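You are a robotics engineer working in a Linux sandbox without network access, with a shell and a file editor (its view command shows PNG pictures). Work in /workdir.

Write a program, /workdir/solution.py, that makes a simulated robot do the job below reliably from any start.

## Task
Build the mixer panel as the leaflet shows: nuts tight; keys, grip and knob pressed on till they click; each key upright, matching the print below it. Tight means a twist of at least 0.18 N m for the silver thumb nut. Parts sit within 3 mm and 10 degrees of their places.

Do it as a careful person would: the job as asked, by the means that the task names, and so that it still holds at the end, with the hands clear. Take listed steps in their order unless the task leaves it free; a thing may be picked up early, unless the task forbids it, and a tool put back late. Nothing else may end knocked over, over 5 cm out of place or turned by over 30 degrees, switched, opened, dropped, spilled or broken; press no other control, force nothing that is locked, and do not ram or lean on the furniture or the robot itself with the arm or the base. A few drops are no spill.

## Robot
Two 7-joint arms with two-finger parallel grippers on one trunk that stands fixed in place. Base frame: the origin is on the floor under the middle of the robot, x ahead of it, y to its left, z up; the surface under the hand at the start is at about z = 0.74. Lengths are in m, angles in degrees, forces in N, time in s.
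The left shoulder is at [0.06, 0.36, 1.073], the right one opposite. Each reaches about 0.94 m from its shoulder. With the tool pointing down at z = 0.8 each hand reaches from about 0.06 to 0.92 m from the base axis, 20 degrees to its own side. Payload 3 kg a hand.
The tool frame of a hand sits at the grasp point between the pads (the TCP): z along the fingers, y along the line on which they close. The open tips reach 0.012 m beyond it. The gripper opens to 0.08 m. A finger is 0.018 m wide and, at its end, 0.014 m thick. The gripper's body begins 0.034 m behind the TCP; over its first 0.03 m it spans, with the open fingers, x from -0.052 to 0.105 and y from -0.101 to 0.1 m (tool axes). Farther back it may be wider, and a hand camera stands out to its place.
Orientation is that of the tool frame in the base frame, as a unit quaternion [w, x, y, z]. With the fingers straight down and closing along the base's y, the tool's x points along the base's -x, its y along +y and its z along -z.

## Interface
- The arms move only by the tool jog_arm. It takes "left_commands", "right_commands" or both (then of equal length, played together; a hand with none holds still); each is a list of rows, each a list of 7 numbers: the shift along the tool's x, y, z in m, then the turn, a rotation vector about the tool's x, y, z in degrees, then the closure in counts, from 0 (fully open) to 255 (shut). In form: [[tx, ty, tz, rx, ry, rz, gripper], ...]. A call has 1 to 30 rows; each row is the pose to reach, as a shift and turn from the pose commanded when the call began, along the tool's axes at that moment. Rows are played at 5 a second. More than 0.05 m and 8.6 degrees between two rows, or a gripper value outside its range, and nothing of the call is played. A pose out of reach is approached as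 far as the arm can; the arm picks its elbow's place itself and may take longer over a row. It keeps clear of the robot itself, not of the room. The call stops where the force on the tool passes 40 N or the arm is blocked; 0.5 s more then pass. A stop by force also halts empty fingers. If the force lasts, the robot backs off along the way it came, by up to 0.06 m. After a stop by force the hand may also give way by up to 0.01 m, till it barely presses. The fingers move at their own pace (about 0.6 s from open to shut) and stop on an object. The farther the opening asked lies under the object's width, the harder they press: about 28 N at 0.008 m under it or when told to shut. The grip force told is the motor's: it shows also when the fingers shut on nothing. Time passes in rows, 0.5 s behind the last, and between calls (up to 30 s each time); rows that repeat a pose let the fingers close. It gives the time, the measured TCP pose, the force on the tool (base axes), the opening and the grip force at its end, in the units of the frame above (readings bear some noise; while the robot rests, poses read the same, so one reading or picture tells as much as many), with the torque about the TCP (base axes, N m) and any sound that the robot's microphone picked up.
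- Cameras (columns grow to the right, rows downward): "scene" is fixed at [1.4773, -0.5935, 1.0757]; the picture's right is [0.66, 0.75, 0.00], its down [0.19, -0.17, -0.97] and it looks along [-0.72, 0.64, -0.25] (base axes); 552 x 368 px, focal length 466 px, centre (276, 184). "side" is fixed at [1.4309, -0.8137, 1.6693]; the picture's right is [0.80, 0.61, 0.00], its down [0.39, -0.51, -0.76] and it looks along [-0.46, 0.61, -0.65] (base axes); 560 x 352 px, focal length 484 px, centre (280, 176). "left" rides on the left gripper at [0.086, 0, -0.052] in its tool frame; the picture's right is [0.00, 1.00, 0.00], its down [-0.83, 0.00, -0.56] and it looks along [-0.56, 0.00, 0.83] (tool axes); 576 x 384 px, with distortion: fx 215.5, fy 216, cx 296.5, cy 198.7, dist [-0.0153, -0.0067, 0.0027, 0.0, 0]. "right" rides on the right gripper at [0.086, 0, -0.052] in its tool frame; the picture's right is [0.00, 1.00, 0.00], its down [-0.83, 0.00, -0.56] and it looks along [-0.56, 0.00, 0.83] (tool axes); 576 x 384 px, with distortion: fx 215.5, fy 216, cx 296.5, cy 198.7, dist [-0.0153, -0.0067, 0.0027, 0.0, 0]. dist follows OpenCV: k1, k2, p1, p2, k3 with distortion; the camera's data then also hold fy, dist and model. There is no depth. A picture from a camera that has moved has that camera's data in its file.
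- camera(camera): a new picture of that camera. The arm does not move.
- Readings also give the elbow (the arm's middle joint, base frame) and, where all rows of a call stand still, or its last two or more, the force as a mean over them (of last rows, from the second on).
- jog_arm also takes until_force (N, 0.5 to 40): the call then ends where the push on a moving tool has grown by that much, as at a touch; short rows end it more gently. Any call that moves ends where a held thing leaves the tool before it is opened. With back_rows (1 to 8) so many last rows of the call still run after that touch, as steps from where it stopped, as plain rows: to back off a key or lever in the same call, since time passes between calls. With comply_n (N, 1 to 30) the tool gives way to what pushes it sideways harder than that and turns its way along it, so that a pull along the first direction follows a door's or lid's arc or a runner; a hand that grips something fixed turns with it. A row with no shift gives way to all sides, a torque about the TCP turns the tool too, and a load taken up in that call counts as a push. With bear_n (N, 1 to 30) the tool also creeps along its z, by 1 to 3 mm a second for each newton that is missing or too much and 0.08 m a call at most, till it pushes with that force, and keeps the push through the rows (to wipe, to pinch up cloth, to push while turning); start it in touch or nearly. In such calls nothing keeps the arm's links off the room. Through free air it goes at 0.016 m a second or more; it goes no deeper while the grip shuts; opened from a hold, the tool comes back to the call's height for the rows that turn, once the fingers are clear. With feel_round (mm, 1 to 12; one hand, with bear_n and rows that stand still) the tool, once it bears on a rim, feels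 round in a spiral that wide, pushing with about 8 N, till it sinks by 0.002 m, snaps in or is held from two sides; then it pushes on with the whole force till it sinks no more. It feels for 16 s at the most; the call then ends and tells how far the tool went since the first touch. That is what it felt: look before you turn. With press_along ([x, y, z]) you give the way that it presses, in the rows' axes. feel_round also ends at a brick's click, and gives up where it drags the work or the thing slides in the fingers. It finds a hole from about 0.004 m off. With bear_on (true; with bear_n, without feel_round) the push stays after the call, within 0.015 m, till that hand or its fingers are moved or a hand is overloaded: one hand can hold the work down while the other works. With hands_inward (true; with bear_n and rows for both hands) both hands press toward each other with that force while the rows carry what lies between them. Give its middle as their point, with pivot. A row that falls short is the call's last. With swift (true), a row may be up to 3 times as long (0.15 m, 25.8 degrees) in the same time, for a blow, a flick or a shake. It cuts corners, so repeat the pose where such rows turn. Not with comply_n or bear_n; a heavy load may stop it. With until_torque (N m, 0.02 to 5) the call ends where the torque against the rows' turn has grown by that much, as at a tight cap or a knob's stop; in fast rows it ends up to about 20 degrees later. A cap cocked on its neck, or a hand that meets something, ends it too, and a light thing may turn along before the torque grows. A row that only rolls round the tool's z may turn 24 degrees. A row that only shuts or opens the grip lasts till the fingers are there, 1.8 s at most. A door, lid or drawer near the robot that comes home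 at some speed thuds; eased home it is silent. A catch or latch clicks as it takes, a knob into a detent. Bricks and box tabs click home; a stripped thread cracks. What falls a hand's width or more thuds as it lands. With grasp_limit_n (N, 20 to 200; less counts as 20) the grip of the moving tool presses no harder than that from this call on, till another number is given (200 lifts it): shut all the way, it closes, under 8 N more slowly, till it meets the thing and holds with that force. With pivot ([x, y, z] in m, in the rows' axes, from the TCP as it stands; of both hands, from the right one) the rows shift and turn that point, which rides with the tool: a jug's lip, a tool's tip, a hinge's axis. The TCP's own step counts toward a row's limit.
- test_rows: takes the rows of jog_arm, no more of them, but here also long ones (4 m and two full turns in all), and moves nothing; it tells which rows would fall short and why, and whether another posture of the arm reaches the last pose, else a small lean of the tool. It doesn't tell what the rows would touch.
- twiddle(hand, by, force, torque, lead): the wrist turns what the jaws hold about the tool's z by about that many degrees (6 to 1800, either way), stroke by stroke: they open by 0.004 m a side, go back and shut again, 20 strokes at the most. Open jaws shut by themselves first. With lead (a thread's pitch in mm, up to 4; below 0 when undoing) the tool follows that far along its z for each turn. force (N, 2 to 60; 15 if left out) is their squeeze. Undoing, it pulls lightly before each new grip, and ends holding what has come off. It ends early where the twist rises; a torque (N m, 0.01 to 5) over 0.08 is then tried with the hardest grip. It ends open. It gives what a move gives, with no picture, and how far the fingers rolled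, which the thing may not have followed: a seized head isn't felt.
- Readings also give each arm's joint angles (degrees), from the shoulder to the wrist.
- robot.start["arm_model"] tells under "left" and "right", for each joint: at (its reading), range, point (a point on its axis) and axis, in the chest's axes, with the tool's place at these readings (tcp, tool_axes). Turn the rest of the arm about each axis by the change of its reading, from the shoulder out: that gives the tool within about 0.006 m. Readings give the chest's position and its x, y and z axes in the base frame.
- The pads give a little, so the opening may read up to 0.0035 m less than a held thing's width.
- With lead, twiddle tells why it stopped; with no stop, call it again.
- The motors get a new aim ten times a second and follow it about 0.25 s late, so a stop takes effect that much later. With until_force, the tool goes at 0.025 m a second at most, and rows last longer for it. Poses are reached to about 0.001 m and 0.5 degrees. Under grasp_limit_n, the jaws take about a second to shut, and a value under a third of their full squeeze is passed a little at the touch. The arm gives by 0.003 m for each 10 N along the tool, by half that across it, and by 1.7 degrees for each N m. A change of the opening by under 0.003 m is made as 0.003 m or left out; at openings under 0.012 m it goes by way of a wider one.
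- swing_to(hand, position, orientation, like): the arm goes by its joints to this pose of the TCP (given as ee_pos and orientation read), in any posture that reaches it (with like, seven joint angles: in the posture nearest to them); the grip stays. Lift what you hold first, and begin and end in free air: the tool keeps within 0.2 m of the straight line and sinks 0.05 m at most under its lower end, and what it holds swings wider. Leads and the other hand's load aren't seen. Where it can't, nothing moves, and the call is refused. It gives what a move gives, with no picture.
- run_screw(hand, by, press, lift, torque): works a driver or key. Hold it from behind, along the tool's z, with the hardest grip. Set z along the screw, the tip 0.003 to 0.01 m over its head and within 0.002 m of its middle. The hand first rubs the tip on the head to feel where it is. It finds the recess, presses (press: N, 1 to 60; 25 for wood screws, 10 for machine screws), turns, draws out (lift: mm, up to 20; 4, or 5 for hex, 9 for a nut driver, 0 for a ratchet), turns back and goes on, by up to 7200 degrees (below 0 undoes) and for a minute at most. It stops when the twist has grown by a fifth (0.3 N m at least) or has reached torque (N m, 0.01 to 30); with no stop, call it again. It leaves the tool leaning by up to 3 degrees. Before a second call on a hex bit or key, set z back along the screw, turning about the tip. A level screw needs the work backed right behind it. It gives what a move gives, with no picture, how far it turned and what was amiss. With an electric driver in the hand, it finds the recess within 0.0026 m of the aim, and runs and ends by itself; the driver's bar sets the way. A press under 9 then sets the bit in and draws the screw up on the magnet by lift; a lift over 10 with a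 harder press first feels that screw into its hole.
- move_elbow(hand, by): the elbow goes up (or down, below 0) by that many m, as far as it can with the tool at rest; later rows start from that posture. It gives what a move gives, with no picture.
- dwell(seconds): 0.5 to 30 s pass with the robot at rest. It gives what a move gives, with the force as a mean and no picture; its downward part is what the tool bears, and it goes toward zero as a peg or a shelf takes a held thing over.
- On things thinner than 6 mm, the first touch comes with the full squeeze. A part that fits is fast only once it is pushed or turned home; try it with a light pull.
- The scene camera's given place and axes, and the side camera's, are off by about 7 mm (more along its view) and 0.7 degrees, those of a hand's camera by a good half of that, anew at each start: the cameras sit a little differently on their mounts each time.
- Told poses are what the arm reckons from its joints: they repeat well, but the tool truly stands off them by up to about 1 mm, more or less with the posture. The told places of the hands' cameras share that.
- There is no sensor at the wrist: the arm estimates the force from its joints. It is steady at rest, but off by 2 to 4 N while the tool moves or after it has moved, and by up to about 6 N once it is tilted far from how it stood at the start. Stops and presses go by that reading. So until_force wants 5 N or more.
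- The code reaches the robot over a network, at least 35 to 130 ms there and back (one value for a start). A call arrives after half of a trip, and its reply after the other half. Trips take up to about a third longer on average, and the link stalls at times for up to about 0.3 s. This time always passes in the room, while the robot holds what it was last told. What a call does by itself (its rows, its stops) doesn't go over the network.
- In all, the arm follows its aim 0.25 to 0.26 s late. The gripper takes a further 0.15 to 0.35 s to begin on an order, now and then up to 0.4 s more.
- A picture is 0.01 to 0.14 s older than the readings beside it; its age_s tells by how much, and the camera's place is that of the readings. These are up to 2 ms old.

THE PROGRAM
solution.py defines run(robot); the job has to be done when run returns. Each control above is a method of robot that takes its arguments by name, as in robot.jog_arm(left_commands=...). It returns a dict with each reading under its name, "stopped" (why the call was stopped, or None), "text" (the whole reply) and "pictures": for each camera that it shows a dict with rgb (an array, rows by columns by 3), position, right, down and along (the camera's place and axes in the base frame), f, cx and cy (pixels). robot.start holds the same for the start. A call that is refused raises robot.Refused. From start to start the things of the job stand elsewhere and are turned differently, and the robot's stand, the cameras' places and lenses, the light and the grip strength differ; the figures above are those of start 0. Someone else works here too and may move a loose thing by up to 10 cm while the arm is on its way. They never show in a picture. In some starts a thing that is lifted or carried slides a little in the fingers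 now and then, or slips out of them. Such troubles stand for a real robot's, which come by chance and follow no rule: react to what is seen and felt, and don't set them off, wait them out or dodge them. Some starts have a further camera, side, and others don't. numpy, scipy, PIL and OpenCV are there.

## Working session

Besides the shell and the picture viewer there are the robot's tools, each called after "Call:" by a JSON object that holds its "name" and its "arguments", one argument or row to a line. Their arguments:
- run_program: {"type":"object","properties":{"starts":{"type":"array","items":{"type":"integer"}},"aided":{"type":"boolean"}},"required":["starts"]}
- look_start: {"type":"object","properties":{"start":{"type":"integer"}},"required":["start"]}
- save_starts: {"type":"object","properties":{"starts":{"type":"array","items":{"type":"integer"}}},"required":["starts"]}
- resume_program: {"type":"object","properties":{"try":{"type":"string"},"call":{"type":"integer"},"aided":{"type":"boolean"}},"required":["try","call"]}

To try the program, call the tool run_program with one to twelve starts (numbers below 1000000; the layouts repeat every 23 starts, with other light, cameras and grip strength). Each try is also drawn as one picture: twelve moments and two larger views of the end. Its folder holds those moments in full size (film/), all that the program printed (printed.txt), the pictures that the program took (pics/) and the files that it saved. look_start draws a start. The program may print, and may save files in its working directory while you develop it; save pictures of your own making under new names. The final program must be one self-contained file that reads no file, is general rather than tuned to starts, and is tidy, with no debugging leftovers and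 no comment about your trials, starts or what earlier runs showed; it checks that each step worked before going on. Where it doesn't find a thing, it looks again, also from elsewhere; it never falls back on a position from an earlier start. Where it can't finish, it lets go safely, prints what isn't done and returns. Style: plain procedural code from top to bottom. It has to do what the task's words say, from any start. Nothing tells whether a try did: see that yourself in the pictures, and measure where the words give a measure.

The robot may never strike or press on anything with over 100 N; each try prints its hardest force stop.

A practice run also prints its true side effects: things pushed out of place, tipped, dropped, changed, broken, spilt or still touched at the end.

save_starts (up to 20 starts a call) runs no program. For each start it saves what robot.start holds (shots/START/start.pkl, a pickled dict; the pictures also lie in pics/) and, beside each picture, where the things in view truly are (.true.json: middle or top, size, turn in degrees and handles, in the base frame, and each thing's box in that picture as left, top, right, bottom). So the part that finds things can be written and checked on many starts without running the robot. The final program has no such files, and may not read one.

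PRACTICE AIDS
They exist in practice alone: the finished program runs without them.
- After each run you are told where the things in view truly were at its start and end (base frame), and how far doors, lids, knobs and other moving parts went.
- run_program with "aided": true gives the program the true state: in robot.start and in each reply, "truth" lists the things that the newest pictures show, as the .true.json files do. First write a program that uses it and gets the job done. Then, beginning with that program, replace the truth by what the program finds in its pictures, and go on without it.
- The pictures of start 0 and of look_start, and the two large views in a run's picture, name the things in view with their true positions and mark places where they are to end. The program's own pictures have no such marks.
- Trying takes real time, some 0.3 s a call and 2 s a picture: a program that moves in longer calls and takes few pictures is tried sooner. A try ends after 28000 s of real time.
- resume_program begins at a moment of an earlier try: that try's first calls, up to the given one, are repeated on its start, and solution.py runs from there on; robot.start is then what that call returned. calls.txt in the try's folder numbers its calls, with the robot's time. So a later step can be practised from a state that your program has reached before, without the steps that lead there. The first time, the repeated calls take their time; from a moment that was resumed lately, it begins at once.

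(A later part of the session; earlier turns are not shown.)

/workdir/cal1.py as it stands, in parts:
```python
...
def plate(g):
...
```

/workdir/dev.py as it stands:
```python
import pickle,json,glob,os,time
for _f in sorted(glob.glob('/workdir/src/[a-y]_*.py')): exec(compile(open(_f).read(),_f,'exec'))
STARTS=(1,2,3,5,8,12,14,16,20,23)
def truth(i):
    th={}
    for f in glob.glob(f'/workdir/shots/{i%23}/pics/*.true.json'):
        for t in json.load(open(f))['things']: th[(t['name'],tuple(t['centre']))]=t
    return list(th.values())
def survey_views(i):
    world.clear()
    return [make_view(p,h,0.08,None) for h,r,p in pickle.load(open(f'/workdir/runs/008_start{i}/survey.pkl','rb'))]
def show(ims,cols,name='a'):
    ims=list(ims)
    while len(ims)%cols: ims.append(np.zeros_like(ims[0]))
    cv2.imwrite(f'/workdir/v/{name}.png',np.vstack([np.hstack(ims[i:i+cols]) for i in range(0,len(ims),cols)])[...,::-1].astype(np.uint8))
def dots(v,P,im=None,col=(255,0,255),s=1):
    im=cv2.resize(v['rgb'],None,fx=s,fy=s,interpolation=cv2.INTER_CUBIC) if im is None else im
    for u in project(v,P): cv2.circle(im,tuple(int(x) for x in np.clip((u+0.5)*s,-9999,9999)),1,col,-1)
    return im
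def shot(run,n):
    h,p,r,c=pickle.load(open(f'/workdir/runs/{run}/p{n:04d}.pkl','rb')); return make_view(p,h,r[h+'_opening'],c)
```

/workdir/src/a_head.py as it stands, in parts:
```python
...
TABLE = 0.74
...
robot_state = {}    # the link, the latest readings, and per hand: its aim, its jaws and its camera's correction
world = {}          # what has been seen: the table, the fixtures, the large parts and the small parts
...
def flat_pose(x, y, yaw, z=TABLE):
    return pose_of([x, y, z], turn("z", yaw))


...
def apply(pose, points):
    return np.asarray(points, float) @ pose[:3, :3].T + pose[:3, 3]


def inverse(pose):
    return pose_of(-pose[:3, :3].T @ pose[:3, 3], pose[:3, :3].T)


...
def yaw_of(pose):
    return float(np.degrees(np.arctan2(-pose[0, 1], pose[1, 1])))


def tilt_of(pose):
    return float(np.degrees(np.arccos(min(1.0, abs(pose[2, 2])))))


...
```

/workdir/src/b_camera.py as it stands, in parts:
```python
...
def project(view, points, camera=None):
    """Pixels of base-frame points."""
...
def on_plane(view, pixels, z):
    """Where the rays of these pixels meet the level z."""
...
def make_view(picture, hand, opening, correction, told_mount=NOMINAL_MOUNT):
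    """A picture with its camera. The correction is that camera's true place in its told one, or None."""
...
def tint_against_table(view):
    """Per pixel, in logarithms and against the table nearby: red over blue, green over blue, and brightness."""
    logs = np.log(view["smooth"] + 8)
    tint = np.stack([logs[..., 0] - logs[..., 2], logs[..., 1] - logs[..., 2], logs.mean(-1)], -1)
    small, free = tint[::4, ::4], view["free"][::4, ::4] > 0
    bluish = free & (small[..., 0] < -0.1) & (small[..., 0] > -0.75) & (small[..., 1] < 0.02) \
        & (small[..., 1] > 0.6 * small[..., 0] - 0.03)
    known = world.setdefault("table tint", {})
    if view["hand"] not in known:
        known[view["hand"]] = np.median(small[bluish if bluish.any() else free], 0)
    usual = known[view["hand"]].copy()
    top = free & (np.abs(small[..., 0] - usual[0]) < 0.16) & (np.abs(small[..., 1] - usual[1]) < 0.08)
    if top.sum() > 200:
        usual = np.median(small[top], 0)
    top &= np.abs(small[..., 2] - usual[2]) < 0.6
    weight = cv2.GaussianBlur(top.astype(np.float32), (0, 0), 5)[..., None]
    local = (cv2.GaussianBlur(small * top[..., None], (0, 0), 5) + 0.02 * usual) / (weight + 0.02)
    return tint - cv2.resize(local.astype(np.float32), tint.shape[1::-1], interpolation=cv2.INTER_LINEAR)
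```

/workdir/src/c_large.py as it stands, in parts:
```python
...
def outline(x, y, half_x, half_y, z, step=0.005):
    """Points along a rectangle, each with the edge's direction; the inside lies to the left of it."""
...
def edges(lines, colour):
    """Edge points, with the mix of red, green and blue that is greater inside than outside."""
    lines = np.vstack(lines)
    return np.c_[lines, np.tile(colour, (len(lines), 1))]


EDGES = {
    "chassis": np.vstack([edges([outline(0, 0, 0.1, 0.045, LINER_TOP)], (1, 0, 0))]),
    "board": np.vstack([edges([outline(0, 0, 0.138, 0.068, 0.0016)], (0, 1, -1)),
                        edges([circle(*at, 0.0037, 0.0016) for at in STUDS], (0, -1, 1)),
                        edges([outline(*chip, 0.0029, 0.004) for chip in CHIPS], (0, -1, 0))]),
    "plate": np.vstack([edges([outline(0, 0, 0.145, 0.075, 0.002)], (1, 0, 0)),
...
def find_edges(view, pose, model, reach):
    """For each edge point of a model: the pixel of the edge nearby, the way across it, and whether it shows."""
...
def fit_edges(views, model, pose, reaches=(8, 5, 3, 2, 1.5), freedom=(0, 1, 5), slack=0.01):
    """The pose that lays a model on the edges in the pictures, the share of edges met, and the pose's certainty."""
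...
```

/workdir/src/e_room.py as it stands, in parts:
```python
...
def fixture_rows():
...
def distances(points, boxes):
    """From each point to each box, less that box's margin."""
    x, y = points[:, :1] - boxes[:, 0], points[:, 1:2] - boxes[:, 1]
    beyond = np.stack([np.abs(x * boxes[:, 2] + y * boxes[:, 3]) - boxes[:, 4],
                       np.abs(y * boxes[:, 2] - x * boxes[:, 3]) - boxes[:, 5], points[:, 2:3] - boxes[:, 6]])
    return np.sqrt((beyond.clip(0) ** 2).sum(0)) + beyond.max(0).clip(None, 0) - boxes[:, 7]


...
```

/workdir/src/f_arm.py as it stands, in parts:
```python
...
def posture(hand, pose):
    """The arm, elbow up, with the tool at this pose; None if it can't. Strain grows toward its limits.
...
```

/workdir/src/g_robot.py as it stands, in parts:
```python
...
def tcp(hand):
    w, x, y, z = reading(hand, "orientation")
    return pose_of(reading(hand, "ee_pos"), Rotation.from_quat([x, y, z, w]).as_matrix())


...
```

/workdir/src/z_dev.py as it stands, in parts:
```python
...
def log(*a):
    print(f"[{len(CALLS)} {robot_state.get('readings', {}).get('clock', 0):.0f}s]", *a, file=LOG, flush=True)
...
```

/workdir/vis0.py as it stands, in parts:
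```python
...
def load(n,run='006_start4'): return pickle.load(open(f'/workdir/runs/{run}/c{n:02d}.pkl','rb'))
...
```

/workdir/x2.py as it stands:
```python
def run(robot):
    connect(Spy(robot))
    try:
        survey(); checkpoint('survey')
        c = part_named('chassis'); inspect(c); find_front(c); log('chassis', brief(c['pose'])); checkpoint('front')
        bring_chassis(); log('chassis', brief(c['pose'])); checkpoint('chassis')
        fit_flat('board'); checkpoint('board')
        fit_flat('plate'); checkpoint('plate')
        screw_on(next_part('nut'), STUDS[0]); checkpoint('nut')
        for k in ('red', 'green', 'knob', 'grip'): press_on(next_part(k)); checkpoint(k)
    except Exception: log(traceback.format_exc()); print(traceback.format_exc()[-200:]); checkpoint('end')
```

Call:
{"name": "run_program", "arguments": {
  "starts": [8,14,2,12]
}}

```text
start 8: the program ran to its end; ended at 111 s after 53 calls; force stops 0; side effects: none; picture: runs/013_start8/film.png
truly, at the start (base frame, m): panel chassis middle [0.414, -0.137, 0.76], turned -28.0 degrees; circuit board middle [0.462, 0.127, 0.763], turned 179.0 degrees; face plate middle [0.484, -0.471, 0.752], turned -172.0 degrees; silver thumb nut middle [0.766, -0.367, 0.748], turned 67.0 degrees; silver thumb nut middle [0.749, -0.237, 0.748], turned 129.0 degrees; silver thumb nut middle [0.715, -0.158, 0.748], turned 143.0 degrees; silver thumb nut middle [0.714, -0.464, 0.748], turned 33.0 degrees; red key cap middle [0.784, 0.197, 0.748], turned 35.0 degrees; red key cap middle [0.692, 0.123, 0.748], turned -24.0 degrees; red key cap middle [0.751, 0.305, 0.748], turned -114.0 degrees; red key cap middle [0.695, -0.062, 0.748], turned -134.0 degrees; green key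 cap middle [0.792, 0.06, 0.748], turned 87.0 degrees; green key cap middle [0.694, 0.078, 0.748], turned 179.0 degrees; green key cap middle [0.65, 0.04, 0.748], turned -126.0 degrees; green key cap middle [0.638, 0.086, 0.748], turned 156.0 degrees; white key cap middle [0.77, -0.055, 0.748], turned 37.0 degrees
truly, at the end (base frame, m): panel chassis middle [0.414, -0.137, 0.76], turned -28.0 degrees; circuit board middle [0.408, -0.133, 0.796], turned -14.0 degrees; face plate middle [0.484, -0.471, 0.752], turned -172.0 degrees; silver thumb nut middle [0.766, -0.367, 0.748], turned 67.0 degrees; silver thumb nut middle [0.749, -0.237, 0.748], turned 129.0 degrees; silver thumb nut middle [0.715, -0.158, 0.748], turned 143.0 degrees; silver thumb nut middle [0.714, -0.464, 0.748], turned 33.0 degrees; red key cap middle [0.784, 0.197, 0.748], turned 35.0 degrees; red key cap middle [0.692, 0.123, 0.748], turned -24.0 degrees; red key cap middle [0.751, 0.305, 0.748], turned -114.0 degrees; red key cap middle [0.695, -0.062, 0.748], turned -134.0 degrees; green key cap middle [0.792, 0.06, 0.748], turned 87.0 degrees; green key cap middle [0.694, 0.078, 0.748], turned 179.0 degrees; green key cap middle [0.65, 0.04, 0.748], turned -126.0 degrees; green key cap middle [0.638, 0.086, 0.748], turned 156.0 degrees; white key cap middle [0.77, -0.055, 0.748], turned 37.0 degrees
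pped on its way: {reply['stopped']}")
<run_path>.Trouble: the left hand was stopped on its way: stopped in row 29 (left hand): the held thing left the tool; the commanded pose is now the measured one

start 14: the program ran to its end; ended at 188 s after 98 calls; force stops 0; side effects: panel nut is still touched; picture: runs/013_start14/film.png
truly, at the start (base frame, m): panel chassis middle [0.549, -0.137, 0.76], turned 162.0 degrees; circuit board middle [0.53, 0.07, 0.763], turned 2.0 degrees; face plate middle [0.568, -0.629, 0.752], turned -140.0 degrees; silver thumb nut middle [0.734, -0.316, 0.748], turned 63.0 degrees; silver thumb nut middle [0.466, -0.339, 0.748], turned -156.0 degrees; silver thumb nut middle [0.812, -0.225, 0.748], turned -11.0 degrees; silver thumb nut middle [0.615, -0.33, 0.748], turned -83.0 degrees; red key cap middle [0.764, 0.33, 0.748], turned -148.0 degrees; red key cap middle [0.638, 0.342, 0.748], turned 7.0 degrees; red key cap middle [0.771, 0.011, 0.748], turned -139.0 degrees; red key cap middle [0.797, -0.063, 0.748], turned -125.0 degrees; green key cap middle [0.702, 0.054, 0.748], turned -11.0 degrees; green key cap middle [0.74, 0.179, 0.748], turned -3.0 degrees; green key cap middle [0.737, 0.218, 0.748], turned -88.0 degrees; green key cap middle [0.513, 0.192, 0.748], turned -134.0 degrees; white key cap middle [0.855, 0.106, 0.748], turned 7.0 degrees
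truly, at the end (base frame, m): panel chassis middle [0.549, -0.137, 0.76], turned 162.0 degrees; circuit board middle [0.55, -0.138, 0.781], turned 162.0 degrees; face plate middle [0.551, -0.138, 0.793], turned 162.0 degrees; silver thumb nut middle [0.734, -0.316, 0.748], turned 63.0 degrees; silver thumb nut middle [0.466, -0.339, 0.748], turned -156.0 degrees; silver thumb nut middle [0.812, -0.225, 0.748], turned -11.0 degrees; silver thumb nut middle [0.691, -0.125, 0.796], turned -58.0 degrees; red key cap middle [0.764, 0.33, 0.748], turned -148.0 degrees; red key cap middle [0.638, 0.342, 0.748], turned 7.0 degrees; red key cap middle [0.771, 0.011, 0.748], turned -139.0 degrees; red key cap middle [0.797, -0.063, 0.748], turned -125.0 degrees; green key cap middle [0.702, 0.054, 0.748], turned -11.0 degrees; green key cap middle [0.74, 0.179, 0.748], turned -3.0 degrees; green key cap middle [0.737, 0.218, 0.748], turned -88.0 degrees; green key cap middle [0.513, 0.192, 0.748], turned -134.0 degrees; white key cap middle [0.855, 0.106, 0.748], turned 7.0 degrees
over
    measure_panel(view)
    ~~~~~~~~~~~~~^^^^^^
  File "solution.py", line 1802, in measure_panel
    raise Moved("the panel is not where it was")
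<run_path>.Moved: the panel is not where it was

start 2: the program ran to its end; ended at 745 s after 402 calls; force stops 8, the hardest at 40 N; side effects: panel key red is still touched; picture: runs/013_start2/film.png
truly, at the start (base frame, m): panel chassis middle [0.857, 0.009, 0.76], turned -176.0 degrees; circuit board middle [0.901, -0.305, 0.763], turned 82.0 degrees; face plate middle [0.908, 0.339, 0.752], turned -157.0 degrees; silver thumb nut middle [0.583, 0.085, 0.748], turned 30.0 degrees; silver thumb nut middle [0.665, 0.247, 0.748], turned 12.0 degrees; silver thumb nut middle [0.637, 0.327, 0.748], turned 20.0 degrees; silver thumb nut middle [0.529, 0.312, 0.748], turned 127.0 degrees; red key cap middle [0.722, -0.189, 0.748], turned 74.0 degrees; red key cap middle [0.61, -0.373, 0.748], turned -79.0 degrees; red key cap middle [0.652, -0.286, 0.748], turned 162.0 degrees; red key cap middle [0.795, -0.128, 0.748], turned -69.0 degrees; green key cap middle [0.58, -0.188, 0.748], turned 120.0 degrees; green key cap middle [0.626, -0.472, 0.748], turned -62.0 degrees; green key cap middle [0.72, -0.118, 0.748], turned 89.0 degrees; green key cap middle [0.655, -0.358, 0.748], turned 149.0 degrees; white key cap middle [0.603, -0.042, 0.748], turned 39.0 degrees
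truly, at the end (base frame, m): panel chassis middle [0.696, 0.006, 0.76], turned -88.0 degrees; circuit board middle [0.695, 0.006, 0.781], turned -88.0 degrees; face plate middle [0.695, 0.007, 0.778], turned -89.0 degrees; silver thumb nut middle [0.577, 0.355, 0.748], turned 60.0 degrees; silver thumb nut middle [0.595, 0.162, 0.752], turned -57.0 degrees; silver thumb nut middle [0.637, 0.327, 0.748], turned 20.0 degrees; silver thumb nut middle [0.529, 0.312, 0.748], turned 127.0 degrees; red key cap middle [0.697, 0.098, 0.787], turned -89.0 degrees; red key cap middle [0.61, -0.373, 0.748], turned -79.0 degrees; red key cap middle [0.652, -0.286, 0.748], turned 162.0 degrees; red key cap middle [0.68, -0.425, 0.748], turned -90.0 degrees; green key cap middle [0.455, -0.217, 0.748], turned 106.0 degrees; green key cap middle [0.626, -0.472, 0.748], turned -62.0 degrees; green key cap middle [0.531, -0.275, 0.748], turned 105.0 degrees; green key cap middle [0.655, -0.358, 0.748], turned 149.0 degrees; white key cap middle [0.571, 0.175, 0.748], turned 2.0 degrees
over
    measure_panel(view)
    ~~~~~~~~~~~~~^^^^^^
  File "solution.py", line 1802, in measure_panel
    raise Moved("the panel is not where it was")
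<run_path>.Moved: the panel is not where it was

start 12: the program ran to its end; ended at 269 s after 116 calls; force stops 1, the hardest at 40 N; side effects: none; picture: runs/013_start12/film.png
truly, at the start (base frame, m): panel chassis middle [0.843, 0.074, 0.76], turned 79.0 degrees; circuit board middle [0.956, -0.282, 0.763], turned -100.0 degrees; face plate middle [0.917, 0.419, 0.752], turned -101.0 degrees; silver thumb nut middle [0.68, 0.353, 0.748], turned -3.0 degrees; silver thumb nut middle [0.666, 0.104, 0.748], turned 114.0 degrees; silver thumb nut middle [0.622, 0.169, 0.748], turned -25.0 degrees; silver thumb nut middle [0.687, 0.165, 0.748], turned -98.0 degrees; red key cap middle [0.756, -0.146, 0.748], turned 106.0 degrees; red key cap middle [0.785, -0.285, 0.748], turned 9.0 degrees; red key cap middle [0.59, -0.174, 0.748], turned -10.0 degrees; red key cap middle [0.693, -0.301, 0.748], turned -150.0 degrees; green key cap middle [0.762, -0.364, 0.748], turned -20.0 degrees; green key cap middle [0.677, -0.065, 0.748], turned -71.0 degrees; green key cap middle [0.692, -0.404, 0.748], turned -84.0 degrees; green key cap middle [0.61, 0.043, 0.748], turned -165.0 degrees; white key cap middle [0.671, -0.257, 0.748], turned -71.0 degrees
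truly, at the end (base frame, m): panel chassis middle [0.751, -0.03, 0.76], turned 75.0 degrees; circuit board middle [0.956, -0.282, 0.763], turned -100.0 degrees; face plate middle [0.917, 0.419, 0.752], turned -101.0 degrees; silver thumb nut middle [0.68, 0.353, 0.748], turned -3.0 degrees; silver thumb nut middle [0.666, 0.104, 0.748], turned 114.0 degrees; silver thumb nut middle [0.622, 0.169, 0.748], turned -25.0 degrees; silver thumb nut middle [0.687, 0.165, 0.748], turned -98.0 degrees; red key cap middle [0.756, -0.47, 0.748], turned 75.0 degrees; red key cap middle [0.785, -0.285, 0.748], turned 9.0 degrees; red key cap middle [0.59, -0.174, 0.748], turned -10.0 degrees; red key cap middle [0.693, -0.301, 0.748], turned -150.0 degrees; green key cap middle [0.762, -0.364, 0.748], turned -20.0 degrees; green key cap middle [0.636, 0.294, 0.748], turned -135.0 degrees; green key cap middle [0.692, -0.404, 0.748], turned -84.0 degrees; green key cap middle [0.61, 0.043, 0.748], turned -165.0 degrees; white key cap middle [0.671, -0.257, 0.748], turned -71.0 degrees
ke(part, plan)
    ~~~~^^^^^^^^^^^^
  File "solution.py", line 1330, in take
    raise Moved(f"something is in the way at the {part['name']}")
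<run_path>.Moved: something is in the way at the green 4
```

```bash
cd /workdir; for s in 8 14 2 12; do echo "== $s"; grep -E "CHECKP|STOP|in hand|seated|after|panel|touch|pushed|twiddle|Trouble|Moved|Error|leant" runs/013_start$s/log.txt | cut -c1-200 | head -40; done
```

```text
== 8
[36 68s] CHECKPOINT survey
[40 77s] CHECKPOINT front
[40 77s] CHECKPOINT chassis
[53 105s] jog_arm left 29 run/fit_flat/travel  [450.9, -165.8, 818.9] F [-2.7, 2.0, 1.4] o 0.0125 0.0 STOP stopped in row 29 (left hand): the held thing left the tool; the commanded pose is now the me
    raise Trouble(f"the {hand} hand was stopped on its way: {reply['stopped']}")
<run_path>.Trouble: the left hand was stopped on its way: stopped in row 29 (left hand): the held thing left the tool; the commanded pose is now the measured one
[53 111s] CHECKPOINT end
== 14
[36 70s] CHECKPOINT survey
[42 82s] CHECKPOINT front
[42 82s] CHECKPOINT chassis
[56 116s] in hand 0.7643312101910829 [0.3, 0.1, -0.0, 3.9, 3.1, -3.1]
[58 117s] jog_arm left 15 run/fit_flat/lower {'until_force': 8} [506.1, -117.7, 776.9] F [-1.1, 0.4, 2.0] o 0.0241 43.1 STOP stopped in row 12 (left hand): the force on the tool changed by as much as 
[59 120s] seated 0.0008024841398975857 0.740506329113924 [0.1, 0.2, 18.3] y-0.0 t0.3
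[63 125s] after 0.8823529411764706 [-0.1, -0.3, 18.4] y0.0 t0.1
[63 125s] CHECKPOINT board
[69 139s] panel 0.49032258064516127 [-1.4, -0.3, 0.0, 0.0, 0.0, 1.0]
[79 158s] in hand 0.825 [0.6, 1.3, 1.5, -3.6, -1.9, 0.1]
[81 159s] jog_arm right 17 run/fit_flat/lower {'until_force': 8} [544.9, -185.6, 799.9] F [0.1, 1.3, -1.5] o 0.026 43.3 STOP stopped in row 9 (right hand): the force on the tool changed by as much as 
[82 162s] seated 0.01823693707853269 0.9396984924623115 [-0.7, -1.0, 42.4] y-0.1 t0.1
[86 168s] after 0.9873096446700508 [-0.5, -0.5, 42.2] y0.0 t0.1
[86 168s] CHECKPOINT plate
[98 188s] panel 0.12380952380952381 [0.4, -2.8, 0.0, 0.0, 0.0, 2.0]
[98 188s] panel 0.044715447154471545 [-108.7, 3.4, 0.0, 0.0, 0.0, -762.3]
    measure_panel(view)
  File "solution.py", line 1802, in measure_panel
    raise Moved("the panel is not where it was")
<run_path>.Moved: the panel is not where it was
[98 188s] CHECKPOINT end
== 2
[37 66s] CHECKPOINT survey
[41 77s] CHECKPOINT front
[104 191s] jog_arm left 18 <module>/run/bring_chassis  [716.0, 41.9, 778.1] F [-3.2, -4.8, 2.8] o 0.0053 38.3 STOP stopped in row 4 (left hand): the force on the tool passed its limit at 40 N (the rea
       left joints allow a turn about the tool's z of: [230.0, -140.0] | stops so far: 1, the hardest at 40 N | stopped in row 4 (left hand): the force on the tool passed its limit at 40 N (the readin
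[114 206s] jog_arm left 17 <module>/run/bring_chassis  [708.4, 29.5, 778.5] F [-4.3, -4.3, -0.4] o 0.0053 39.0 STOP stopped in row 4 (left hand): the force on the tool passed its limit at 40 N (the re
       left joints allow a turn about the tool's z of: [230.0, -140.0] | stops so far: 2, the hardest at 40 N | stopped in row 4 (left hand): the force on the tool passed its limit at 40 N (the readin
[124 221s] jog_arm left 15 <module>/run/bring_chassis  [662.2, -51.5, 778.5] F [-2.9, -1.3, -0.1] o 0.0053 39.2 STOP stopped in row 11 (left hand): the force on the tool passed its limit at 40 N (the 
       left joints allow a turn about the tool's z of: [240.0, -130.0] | stops so far: 3, the hardest at 40 N | stopped in row 11 (left hand): the force on the tool passed its limit at 40 N (the readi
[134 237s] jog_arm left 8 <module>/run/bring_chassis  [662.3, -52.2, 778.3] F [-0.5, 0.7, 0.6] o 0.0053 39.5 STOP stopped in row 3 (left hand): the force on the tool passed its limit at 40 N (the read
       left joints allow a turn about the tool's z of: [250.0, -110.0] | stops so far: 4, the hardest at 40 N | stopped in row 3 (left hand): the force on the tool passed its limit at 40 N (the readin
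[144 251s] jog_arm left 6 <module>/run/bring_chassis  [661.2, -56.5, 778.5] F [-1.3, 0.4, 0.9] o 0.0053 39.0 STOP stopped in row 3 (left hand): the force on the tool passed its limit at 40 N (the read
       left joints allow a turn about the tool's z of: [250.0, -110.0] | stops so far: 5, the hardest at 40 N | stopped in row 3 (left hand): the force on the tool passed its limit at 40 N (the readin
[154 266s] jog_arm left 7 <module>/run/bring_chassis  [660.3, -65.1, 778.1] F [-0.2, -6.3, 0.7] o 0.0053 38.8 STOP stopped in row 3 (left hand): the force on the tool passed its limit at 40 N (the rea
       left joints allow a turn about the tool's z of: [250.0, -110.0] | stops so far: 6, the hardest at 40 N | stopped in row 3 (left hand): the force on the tool passed its limit at 40 N (the readin
[165 289s] jog_arm right 8 <module>/run/bring_chassis  [651.4, -94.4, 778.2] F [-2.8, -1.5, 1.6] o 0.0053 39.0 STOP stopped in row 5 (right hand): the force on the tool passed its limit at 40 N (the r
       right joints allow a turn about the tool's z of: [110.0, -280.0] | stops so far: 7, the hardest at 40 N | stopped in row 5 (right hand): the force on the tool passed its limit at 40 N (the read
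[277 503s] jog_arm left 17 <module>/run/bring_chassis  [692.2, 120.5, 778.5] F [-3.9, 1.8, 1.3] o 0.0053 39.3 STOP stopped in row 13 (left hand): the force on the tool passed its limit at 40 N (the re
       left joints allow a turn about the tool's z of: [300.0, -80.0] | stops so far: 8, the hardest at 40 N | stopped in row 13 (left hand): the force on the tool passed its limit at 40 N (the readin
[291 528s] CHECKPOINT chassis
[298 545s] jog_arm right 12 plan_flat/drag_closer/lower {'until_force': 6} [871.1, -302.4, 756.9] F [-1.0, 0.2, 1.3] o 0.0799 0.0 STOP stopped in row 12 (right hand): the force on the tool changed by 
[314 581s] in hand 0.8125 [0.2, -0.4, 0.5, 4.5, 0.1, -1.1]
[318 584s] jog_arm right 15 run/fit_flat/lower {'until_force': 8} [691.5, -43.1, 790.0] F [2.0, 0.7, -1.3] o 0.0241 39.0 STOP stopped in row 7 (right hand): the force on the tool changed by as much as
[319 586s] seated 0.01447578293362739 0.7924528301886793 [0.1, 1.4, 33.9] y0.0 t2.7
[323 591s] after 0.8529411764705882 [-0.5, -0.5, 19.4] y-0.0 t0.4
[323 591s] CHECKPOINT board
[341 623s] jog_arm left 12 plan_flat/drag_closer/lower {'until_force': 6} [816.6, 372.9, 755.4] F [0.5, -1.1, 1.0] o 0.0799 0.0 STOP stopped in row 11 (left hand): the force on the tool changed by as 
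[347 640s] panel 0.8794326241134752 [-0.7, 0.5, 0.0, 0.0, 0.0, -0.3]
[357 656s] in hand 0.8925233644859814 [0.1, 2.4, 0.3, -1.5, -6.0, -1.5]
[361 660s] jog_arm left 17 run/fit_flat/lower {'until_force': 8} [742.8, 16.2, 785.0] F [-1.0, -0.5, -2.6] o 0.0261 39.3 STOP stopped in row 15 (left hand): the force on the tool changed by as much as
[362 663s] seated 0.0022022400144874332 0.8271028037383178 [-0.6, 0.7, 26.3] y-0.2 t0.1
[366 670s] after 0.9292929292929293 [-0.8, -0.1, 26.3] y-0.1 t0.2
[366 670s] CHECKPOINT plate
[378 690s] panel 0.4516129032258065 [-0.8, 1.5, 0.0, 0.0, 0.0, -3.3]
[378 690s] in hand 0.989121009637899 [-26.1, 1.4, 18.0, 0.0, 0.0, 0.0] [0.2, -0.5, -0.5, 0.5, -4.0, 0.1]
[380 691s] jog_arm left 8 run/screw_on/lower {'until_force': 8} [635.1, 135.0, 800.5] F [-0.8, 0.5, -0.2] o 0.0231 36.6 STOP stopped in row 4 (left hand): the force on the tool changed by as much as w
[380 692s] touch 15.0 0.22910378550831564
[382 692s] twiddle left 0 _run_code/<module>/run {'by': 360, 'force': 15, 'torque': 0.25, 'lead': 1.0} [635.9, 135.0, 797.2] F [0.1, -0.2, -0.7] o 0.0 0.1 STOP the grip shut on nothing {'stops so far'
[384 714s] twiddle left 0 _run_code/<module>/run {'by': 720, 'force': 15, 'torque': 0.25, 'lead': 1.0} [635.9, 135.0, 797.2] F [0.2, -0.1, -0.8] o 0.0 0.1 STOP the jaws are shut, and hold nothing {'st
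[386 717s] twiddle left 0 _run_code/<module>/run {'by': 1800, 'force': 15, 'torque': 0.25, 'lead': 1.0} [635.9, 135.0, 797.1] F [0.2, -0.1, -0.8] o 0.0 0.0 STOP the jaws are shut, and hold nothing {'s
[388 719s] twiddle left 0 _run_code/<module>/run {'by': 1800, 'force': 15, 'torque': 0.25, 'lead': 1.0} [635.9, 135.0, 797.2] F [0.2, -0.1, -0.8] o 0.0 0.1 STOP the jaws are shut, and hold nothing {'s
== 12
[36 69s] CHECKPOINT survey
[41 85s] CHECKPOINT front
[93 222s] jog_arm right 17 <module>/run/bring_chassis  [736.2, -80.0, 778.8] F [-0.3, -0.4, 1.3] o 0.0053 32.8 STOP stopped in row 7 (right hand): the force on the tool passed its limit at 40 N (the r
       right joints allow a turn about the tool's z of: [100.0, -270.0] | stops so far: 1, the hardest at 40 N | stopped in row 7 (right hand): the force on the tool passed its limit at 40 N (the read
[115 265s] jog_arm left 8 carry_to_table/take/slide {'until_force': 14} [610.6, 43.3, 762.0] F [0.7, -0.4, -2.3] o 0.0388 0.1 STOP stopped in row 8 (left hand): the arm was blocked; the commanded pose
       left joints allow a turn about the tool's z of: [90.0, -300.0] | the left forearm leant on something, up to 14 N | stops so far: 2, the hardest at 40 N | stopped in row 8 (left hand): the arm w
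    raise Moved(f"something is in the way at the {part['name']}")
<run_path>.Moved: something is in the way at the green 4
[116 269s] CHECKPOINT end
```

```bash
cd /workdir
cat > t2.py <<'EOF'
from dev import *
w,s,n=pickle.load(open('runs/013_start12/cp_end.pkl','rb')); world.update(w); robot_state.update(s)
r=s['readings']; print(r['left_joint angles'], r['left_elbow'], r['left_ee_pos'])
T=tcp('left'); T[2,3]=.762; print(yaw_of(T),tilt_of(T), T[:3,2]); a=posture('left',T); print(a['elbow'])
L=world['leaflet']; print('leaflet',L[:3,3],yaw_of(L))
d=distances(a['limbs'],np.array(fixture_rows())).min(1)-.06; print(d.round(3))
ims=[]
P=apply(L,[[.095-.15*t,y,.265*t] for t in np.linspace(0,1,12) for y in (-.21,.21)]+[[-.055,y,.265] for y in np.linspace(-.21,.21,20)]+[[.095,y,0] for y in np.linspace(-.21,.21,20)])
for n in sorted(glob.glob('runs/013_start12/p0*.pkl'))[:4]:
    v=shot('013_start12',int(n[-8:-4])); v=make_view(v['picture'],v['hand'],.08,s[v['hand']]['correction']); ims.append(dots(v,P))
ims+= [shot('013_start14',98)['rgb'],shot('013_start2',378)['rgb'],shot('013_start2',402)['rgb'],shot('013_start2',381)['rgb']]
show(ims,3)
EOF
python t2.py; tail -12 runs/013_start2/log.txt | head -3 | cut -c1-200; grep -E "^\[40[12]" runs/013_start2/log.txt | cut -c1-200
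```

```text
[14.4, 38.9, 16.0, 106.4, -16.2, 37.2, -135.6] [0.306, 0.273, 1.269] [0.611, 0.0432, 0.8023]
-175.64295422284462 0.3624697178953847 [-0.00592123 -0.00222721 -0.99997999]
[0.29658191 0.22416916 1.25255844]
leaflet [0.475 0.11  0.74 ] -2.0
[0.079 0.071 0.064 0.056 0.049 0.041 0.011 0.011 0.038 0.098 0.164 0.233
 0.209 0.042 0.042 0.04  0.039 0.051 0.075 0.228]
                                               ~~~~~~~~^^^^^^^^^^^^^^
  File "solution.py", line 1914, in press_on
    plan, tool = bring_over(part, place)
[401 739s] jog_arm right 27 press_on/bring_over/travel  [697.3, 97.5, 797.3] F [0.9, 1.1, 0.8] o 0.0175 39.0  {'stops so far': '8, the hardest at 40 N'}
[402 745s] camera right run/press_on/bring_over/look
[402 745s] panel 0.28703703703703703 [0.4, 0.4, 0.0, 0.0, 0.0, -4.5]
[402 745s] panel 0.02631578947368421 [-130.5, 21.6, 0.0, 0.0, 0.0, -495.1]
[402 745s] Traceback (most recent call last):
[402 745s] CHECKPOINT end
```

View /workdir/v/a.png

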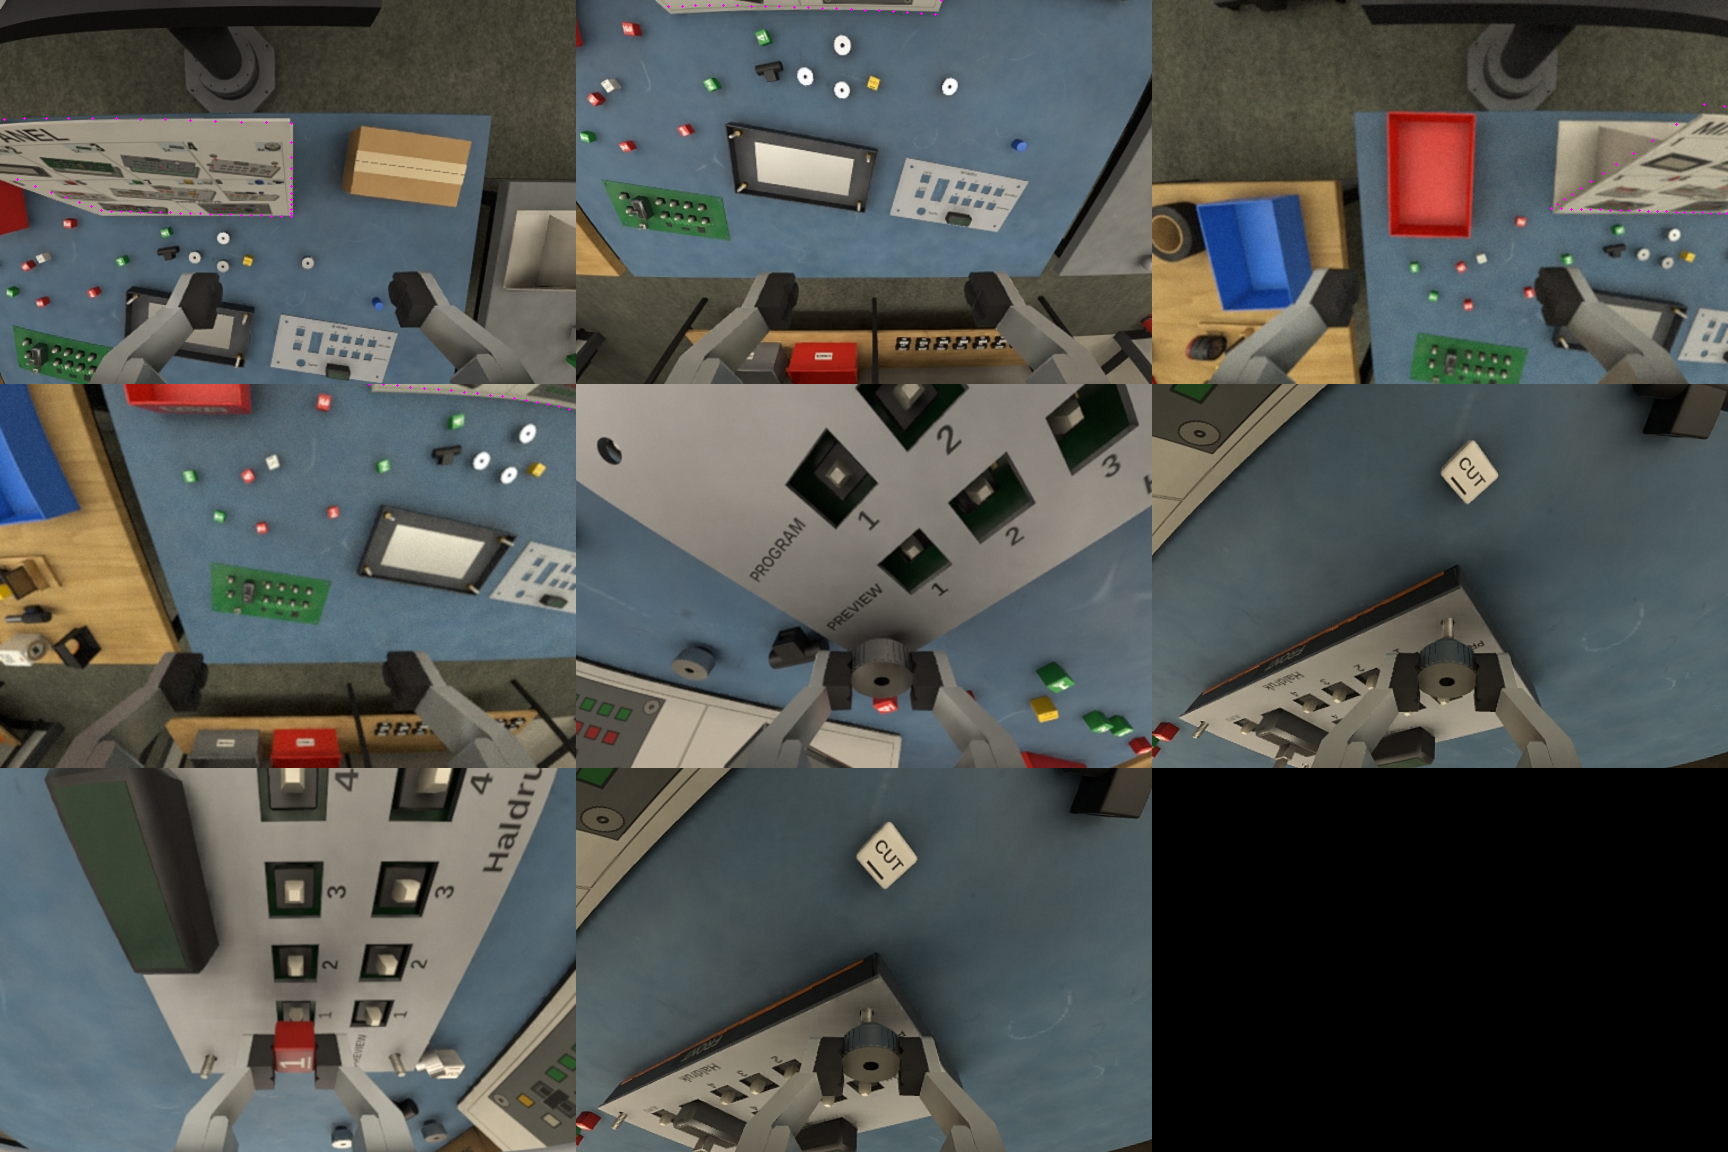

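```bash
cd /workdir && cat > t2.py <<'EOF'
from dev import *
w,s,n=pickle.load(open('runs/013_start12/cp_end.pkl','rb')); world.update(w); robot_state.update(s)
L=world['leaflet']; V=[]
for n in sorted(glob.glob('runs/013_start12/p0*.pkl'))[:4]:
    v=shot('013_start12',int(n[-8:-4])); V.append(make_view(v['picture'],v['hand'],.08,s[v['hand']]['correction']))
f=lambda p: np.r_[project(V[0],apply(L,[p[0],p[1],p[2]]))-[292,119], project(V[2],apply(L,[p[0],p[3],p[2]]))-[548,114]]
print(least_squares(f,[-.05,.21,.26,-.21]).x, apply(inverse(L),on_plane(V[0],[[293,217]],TABLE)), apply(inverse(L),on_plane(V[2],[[402,210],[406,122]],TABLE)))
# chassis walls
S=[]
for run in ('013_start12','013_start2','013_start14','013_start8','012_start2'):
    for l in open(f'runs/{run}/log.txt'):
        if "measure_large ('chassis'" in l:
            n=int(l[1:].split()[0]); t=l.split("'")[3]; xy=json.loads(t[:t.index(']')+1]); yaw=float(t.split('y')[1].split()[0])
            world.pop('table tint',None); v=shot(run,n); p,sh,_=fit_edges([v],EDGES['chassis'],flat_pose(xy[0]/1e3,xy[1]/1e3,yaw))
            if sh>.8: S.append((v,p))
print(len(S))
q=np.array([.145,.075,.024])
for reach in (3,2,1.5):
    F=[]
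    for v,p in S:
        m=edges([outline(0,0,*q)],(0,0,-1)); px,ac,ok,_=find_edges(v,p,m,reach)
        c=apply(inverse(p),v['camera'][:3,3]); out=np.c_[m[:,4],-m[:,3]]; ok&=((c[:2]-m[:,:2])*out).sum(1)<0
        F.append((px[ok],ac[ok],m[ok,:3]/q))
    r=least_squares(lambda q:np.concatenate([((project(v,apply(p,u*q))-px)*ac).sum(1) for (v,p),(px,ac,u) in zip(S,F)]),q,loss='soft_l1',f_scale=.3,x_scale=.001); q=r.x; print(q,np.median(abs(r.fun)),len(r.fun))
EOF
python t2.py
```

```text
[-0.08938435  0.20770471  0.10535744 -0.02627128] [[0.09652709 0.21460442 0.        ]] [[ 0.09931852 -0.20263204  0.        ]
 [-0.08543977 -0.21288491  0.        ]]
23
[0.14423238 0.07317188 0.02370737] 0.6027494178712137 2953
[0.14348981 0.07278498 0.02397666] 0.36741916225573074 2949
[0.14346972 0.0728034  0.02390243] 0.3741341304175889 2948
```

```bash
cd /workdir && cat > t2.py <<'EOF'
from dev import *
w,s,n=pickle.load(open('runs/013_start12/cp_end.pkl','rb')); world.update(w); robot_state.update(s)
L=world['leaflet']; V=[]
for n in sorted(glob.glob('runs/013_start12/p0*.pkl'))[:4]:
    v=shot('013_start12',int(n[-8:-4])); V.append(make_view(v['picture'],v['hand'],.08,s[v['hand']]['correction']))
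def hit(v,px,y):
    o=apply(inverse(L),v['camera'][:3,3]); p=apply(inverse(L),on_plane(v,[px],TABLE))[0]; return (o+(p-o)*(y-o[1])/(p[1]-o[1])).round(3)
print([hit(V[2],p,-.207) for p in ((402,210),(475,163),(548,114))], [hit(V[0],(292,119),y) for y in (.205,.21,.215)])
import json
for k in ('scene','side'):
    j=json.load(open(f'shots/12/pics/000_{k}.json')) if os.path.exists(f'shots/12/pics/000_{k}.json') else None
    print(j)
EOF
python t2.py; grep -n "CHECKPOINT\|bring_chassis/set_jaws" runs/013_start2/log.txt | cut -c1-120 | head -8; grep -E "^\[(7[6-9]|8[01]) " runs/013_start14/log.txt | cut -c1-150
```

```text
[array([ 0.098, -0.207,  0.008]), array([-0.002, -0.207,  0.182]), array([-0.048, -0.207,  0.26 ])] [array([-0.118,  0.205, -0.043]), array([-0.065,  0.21 ,  0.231]), array([-0.013,  0.215,  0.505])]
{'position': [1.0032, -0.0142, 1.9184], 'right': [0.2597, 0.9657, 0.0], 'down': [0.9596, -0.258, -0.1118], 'along': [-0.108, 0.029, -0.9937], 'f': 498.1, 'cx': 276.0, 'cy': 184.0, 'age_s': 0.03}
{'position': [1.2424, -0.9748, 1.6866], 'right': [0.9035, 0.4285, 0.0], 'down': [0.2833, -0.5973, -0.7503], 'along': [-0.3215, 0.6779, -0.6611], 'f': 483.6, 'cx': 280.0, 'cy': 176.0, 'age_s': 0.019}
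39:[37 66s] CHECKPOINT survey
46:[41 77s] CHECKPOINT front
132:[103 189s] jog_arm left 3 run/bring_chassis/set_jaws  [725.7, 57.6, 778.4] F [0.8, -1.2, 2.2] o 0.0053 39.4  
135:[105 192s] jog_arm left 3 run/bring_chassis/set_jaws  [717.3, 43.4, 778.3] F [-0.4, -0.6, 0.0] o 0.0244 0.1  {'stops
147:[113 204s] jog_arm left 3 run/bring_chassis/set_jaws  [716.1, 42.8, 778.8] F [-1.5, -2.1, -0.5] o 0.0053 38.9  {'sto
150:[115 207s] jog_arm left 3 run/bring_chassis/set_jaws  [708.4, 29.4, 778.5] F [-0.6, 0.1, -0.4] o 0.0244 0.0  {'stops
162:[123 219s] jog_arm left 3 run/bring_chassis/set_jaws  [708.2, 30.6, 778.6] F [-2.4, -3.1, 0.5] o 0.0053 38.6  {'stop
165:[125 223s] jog_arm left 3 run/bring_chassis/set_jaws  [663.6, -49.6, 778.4] F [0.9, -0.2, -0.2] o 0.0244 0.1  {'stop
[76 150s] jog_arm right 3 fit_flat/take/set_jaws  [606.2, -661.1, 759.3] F [-0.2, 4.4, -0.1] o 0.026 42.9  
[77 152s] jog_arm right 5 fit_flat/take/slide  [606.7, -660.3, 788.0] F [0.7, 1.6, -2.1] o 0.026 42.9  
[78 154s] jog_arm right 17 run/fit_flat/travel  [543.0, -186.9, 838.7] F [0.4, 1.2, -2.3] o 0.026 42.6  
[79 158s] camera right <module>/run/fit_flat/look
[79 158s] in hand 0.825 [0.6, 1.3, 1.5, -3.6, -1.9, 0.1]
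[80 158s] jog_arm right 2 run/fit_flat/slide  [544.0, -186.0, 829.7] F [0.3, 2.6, 0.1] o 0.026 42.7  
[81 159s] jog_arm right 17 run/fit_flat/lower {'until_force': 8} [544.9, -185.6, 799.9] F [0.1, 1.3, -1.5] o 0.026 43.3 STOP stopped in row 9 (right h
```

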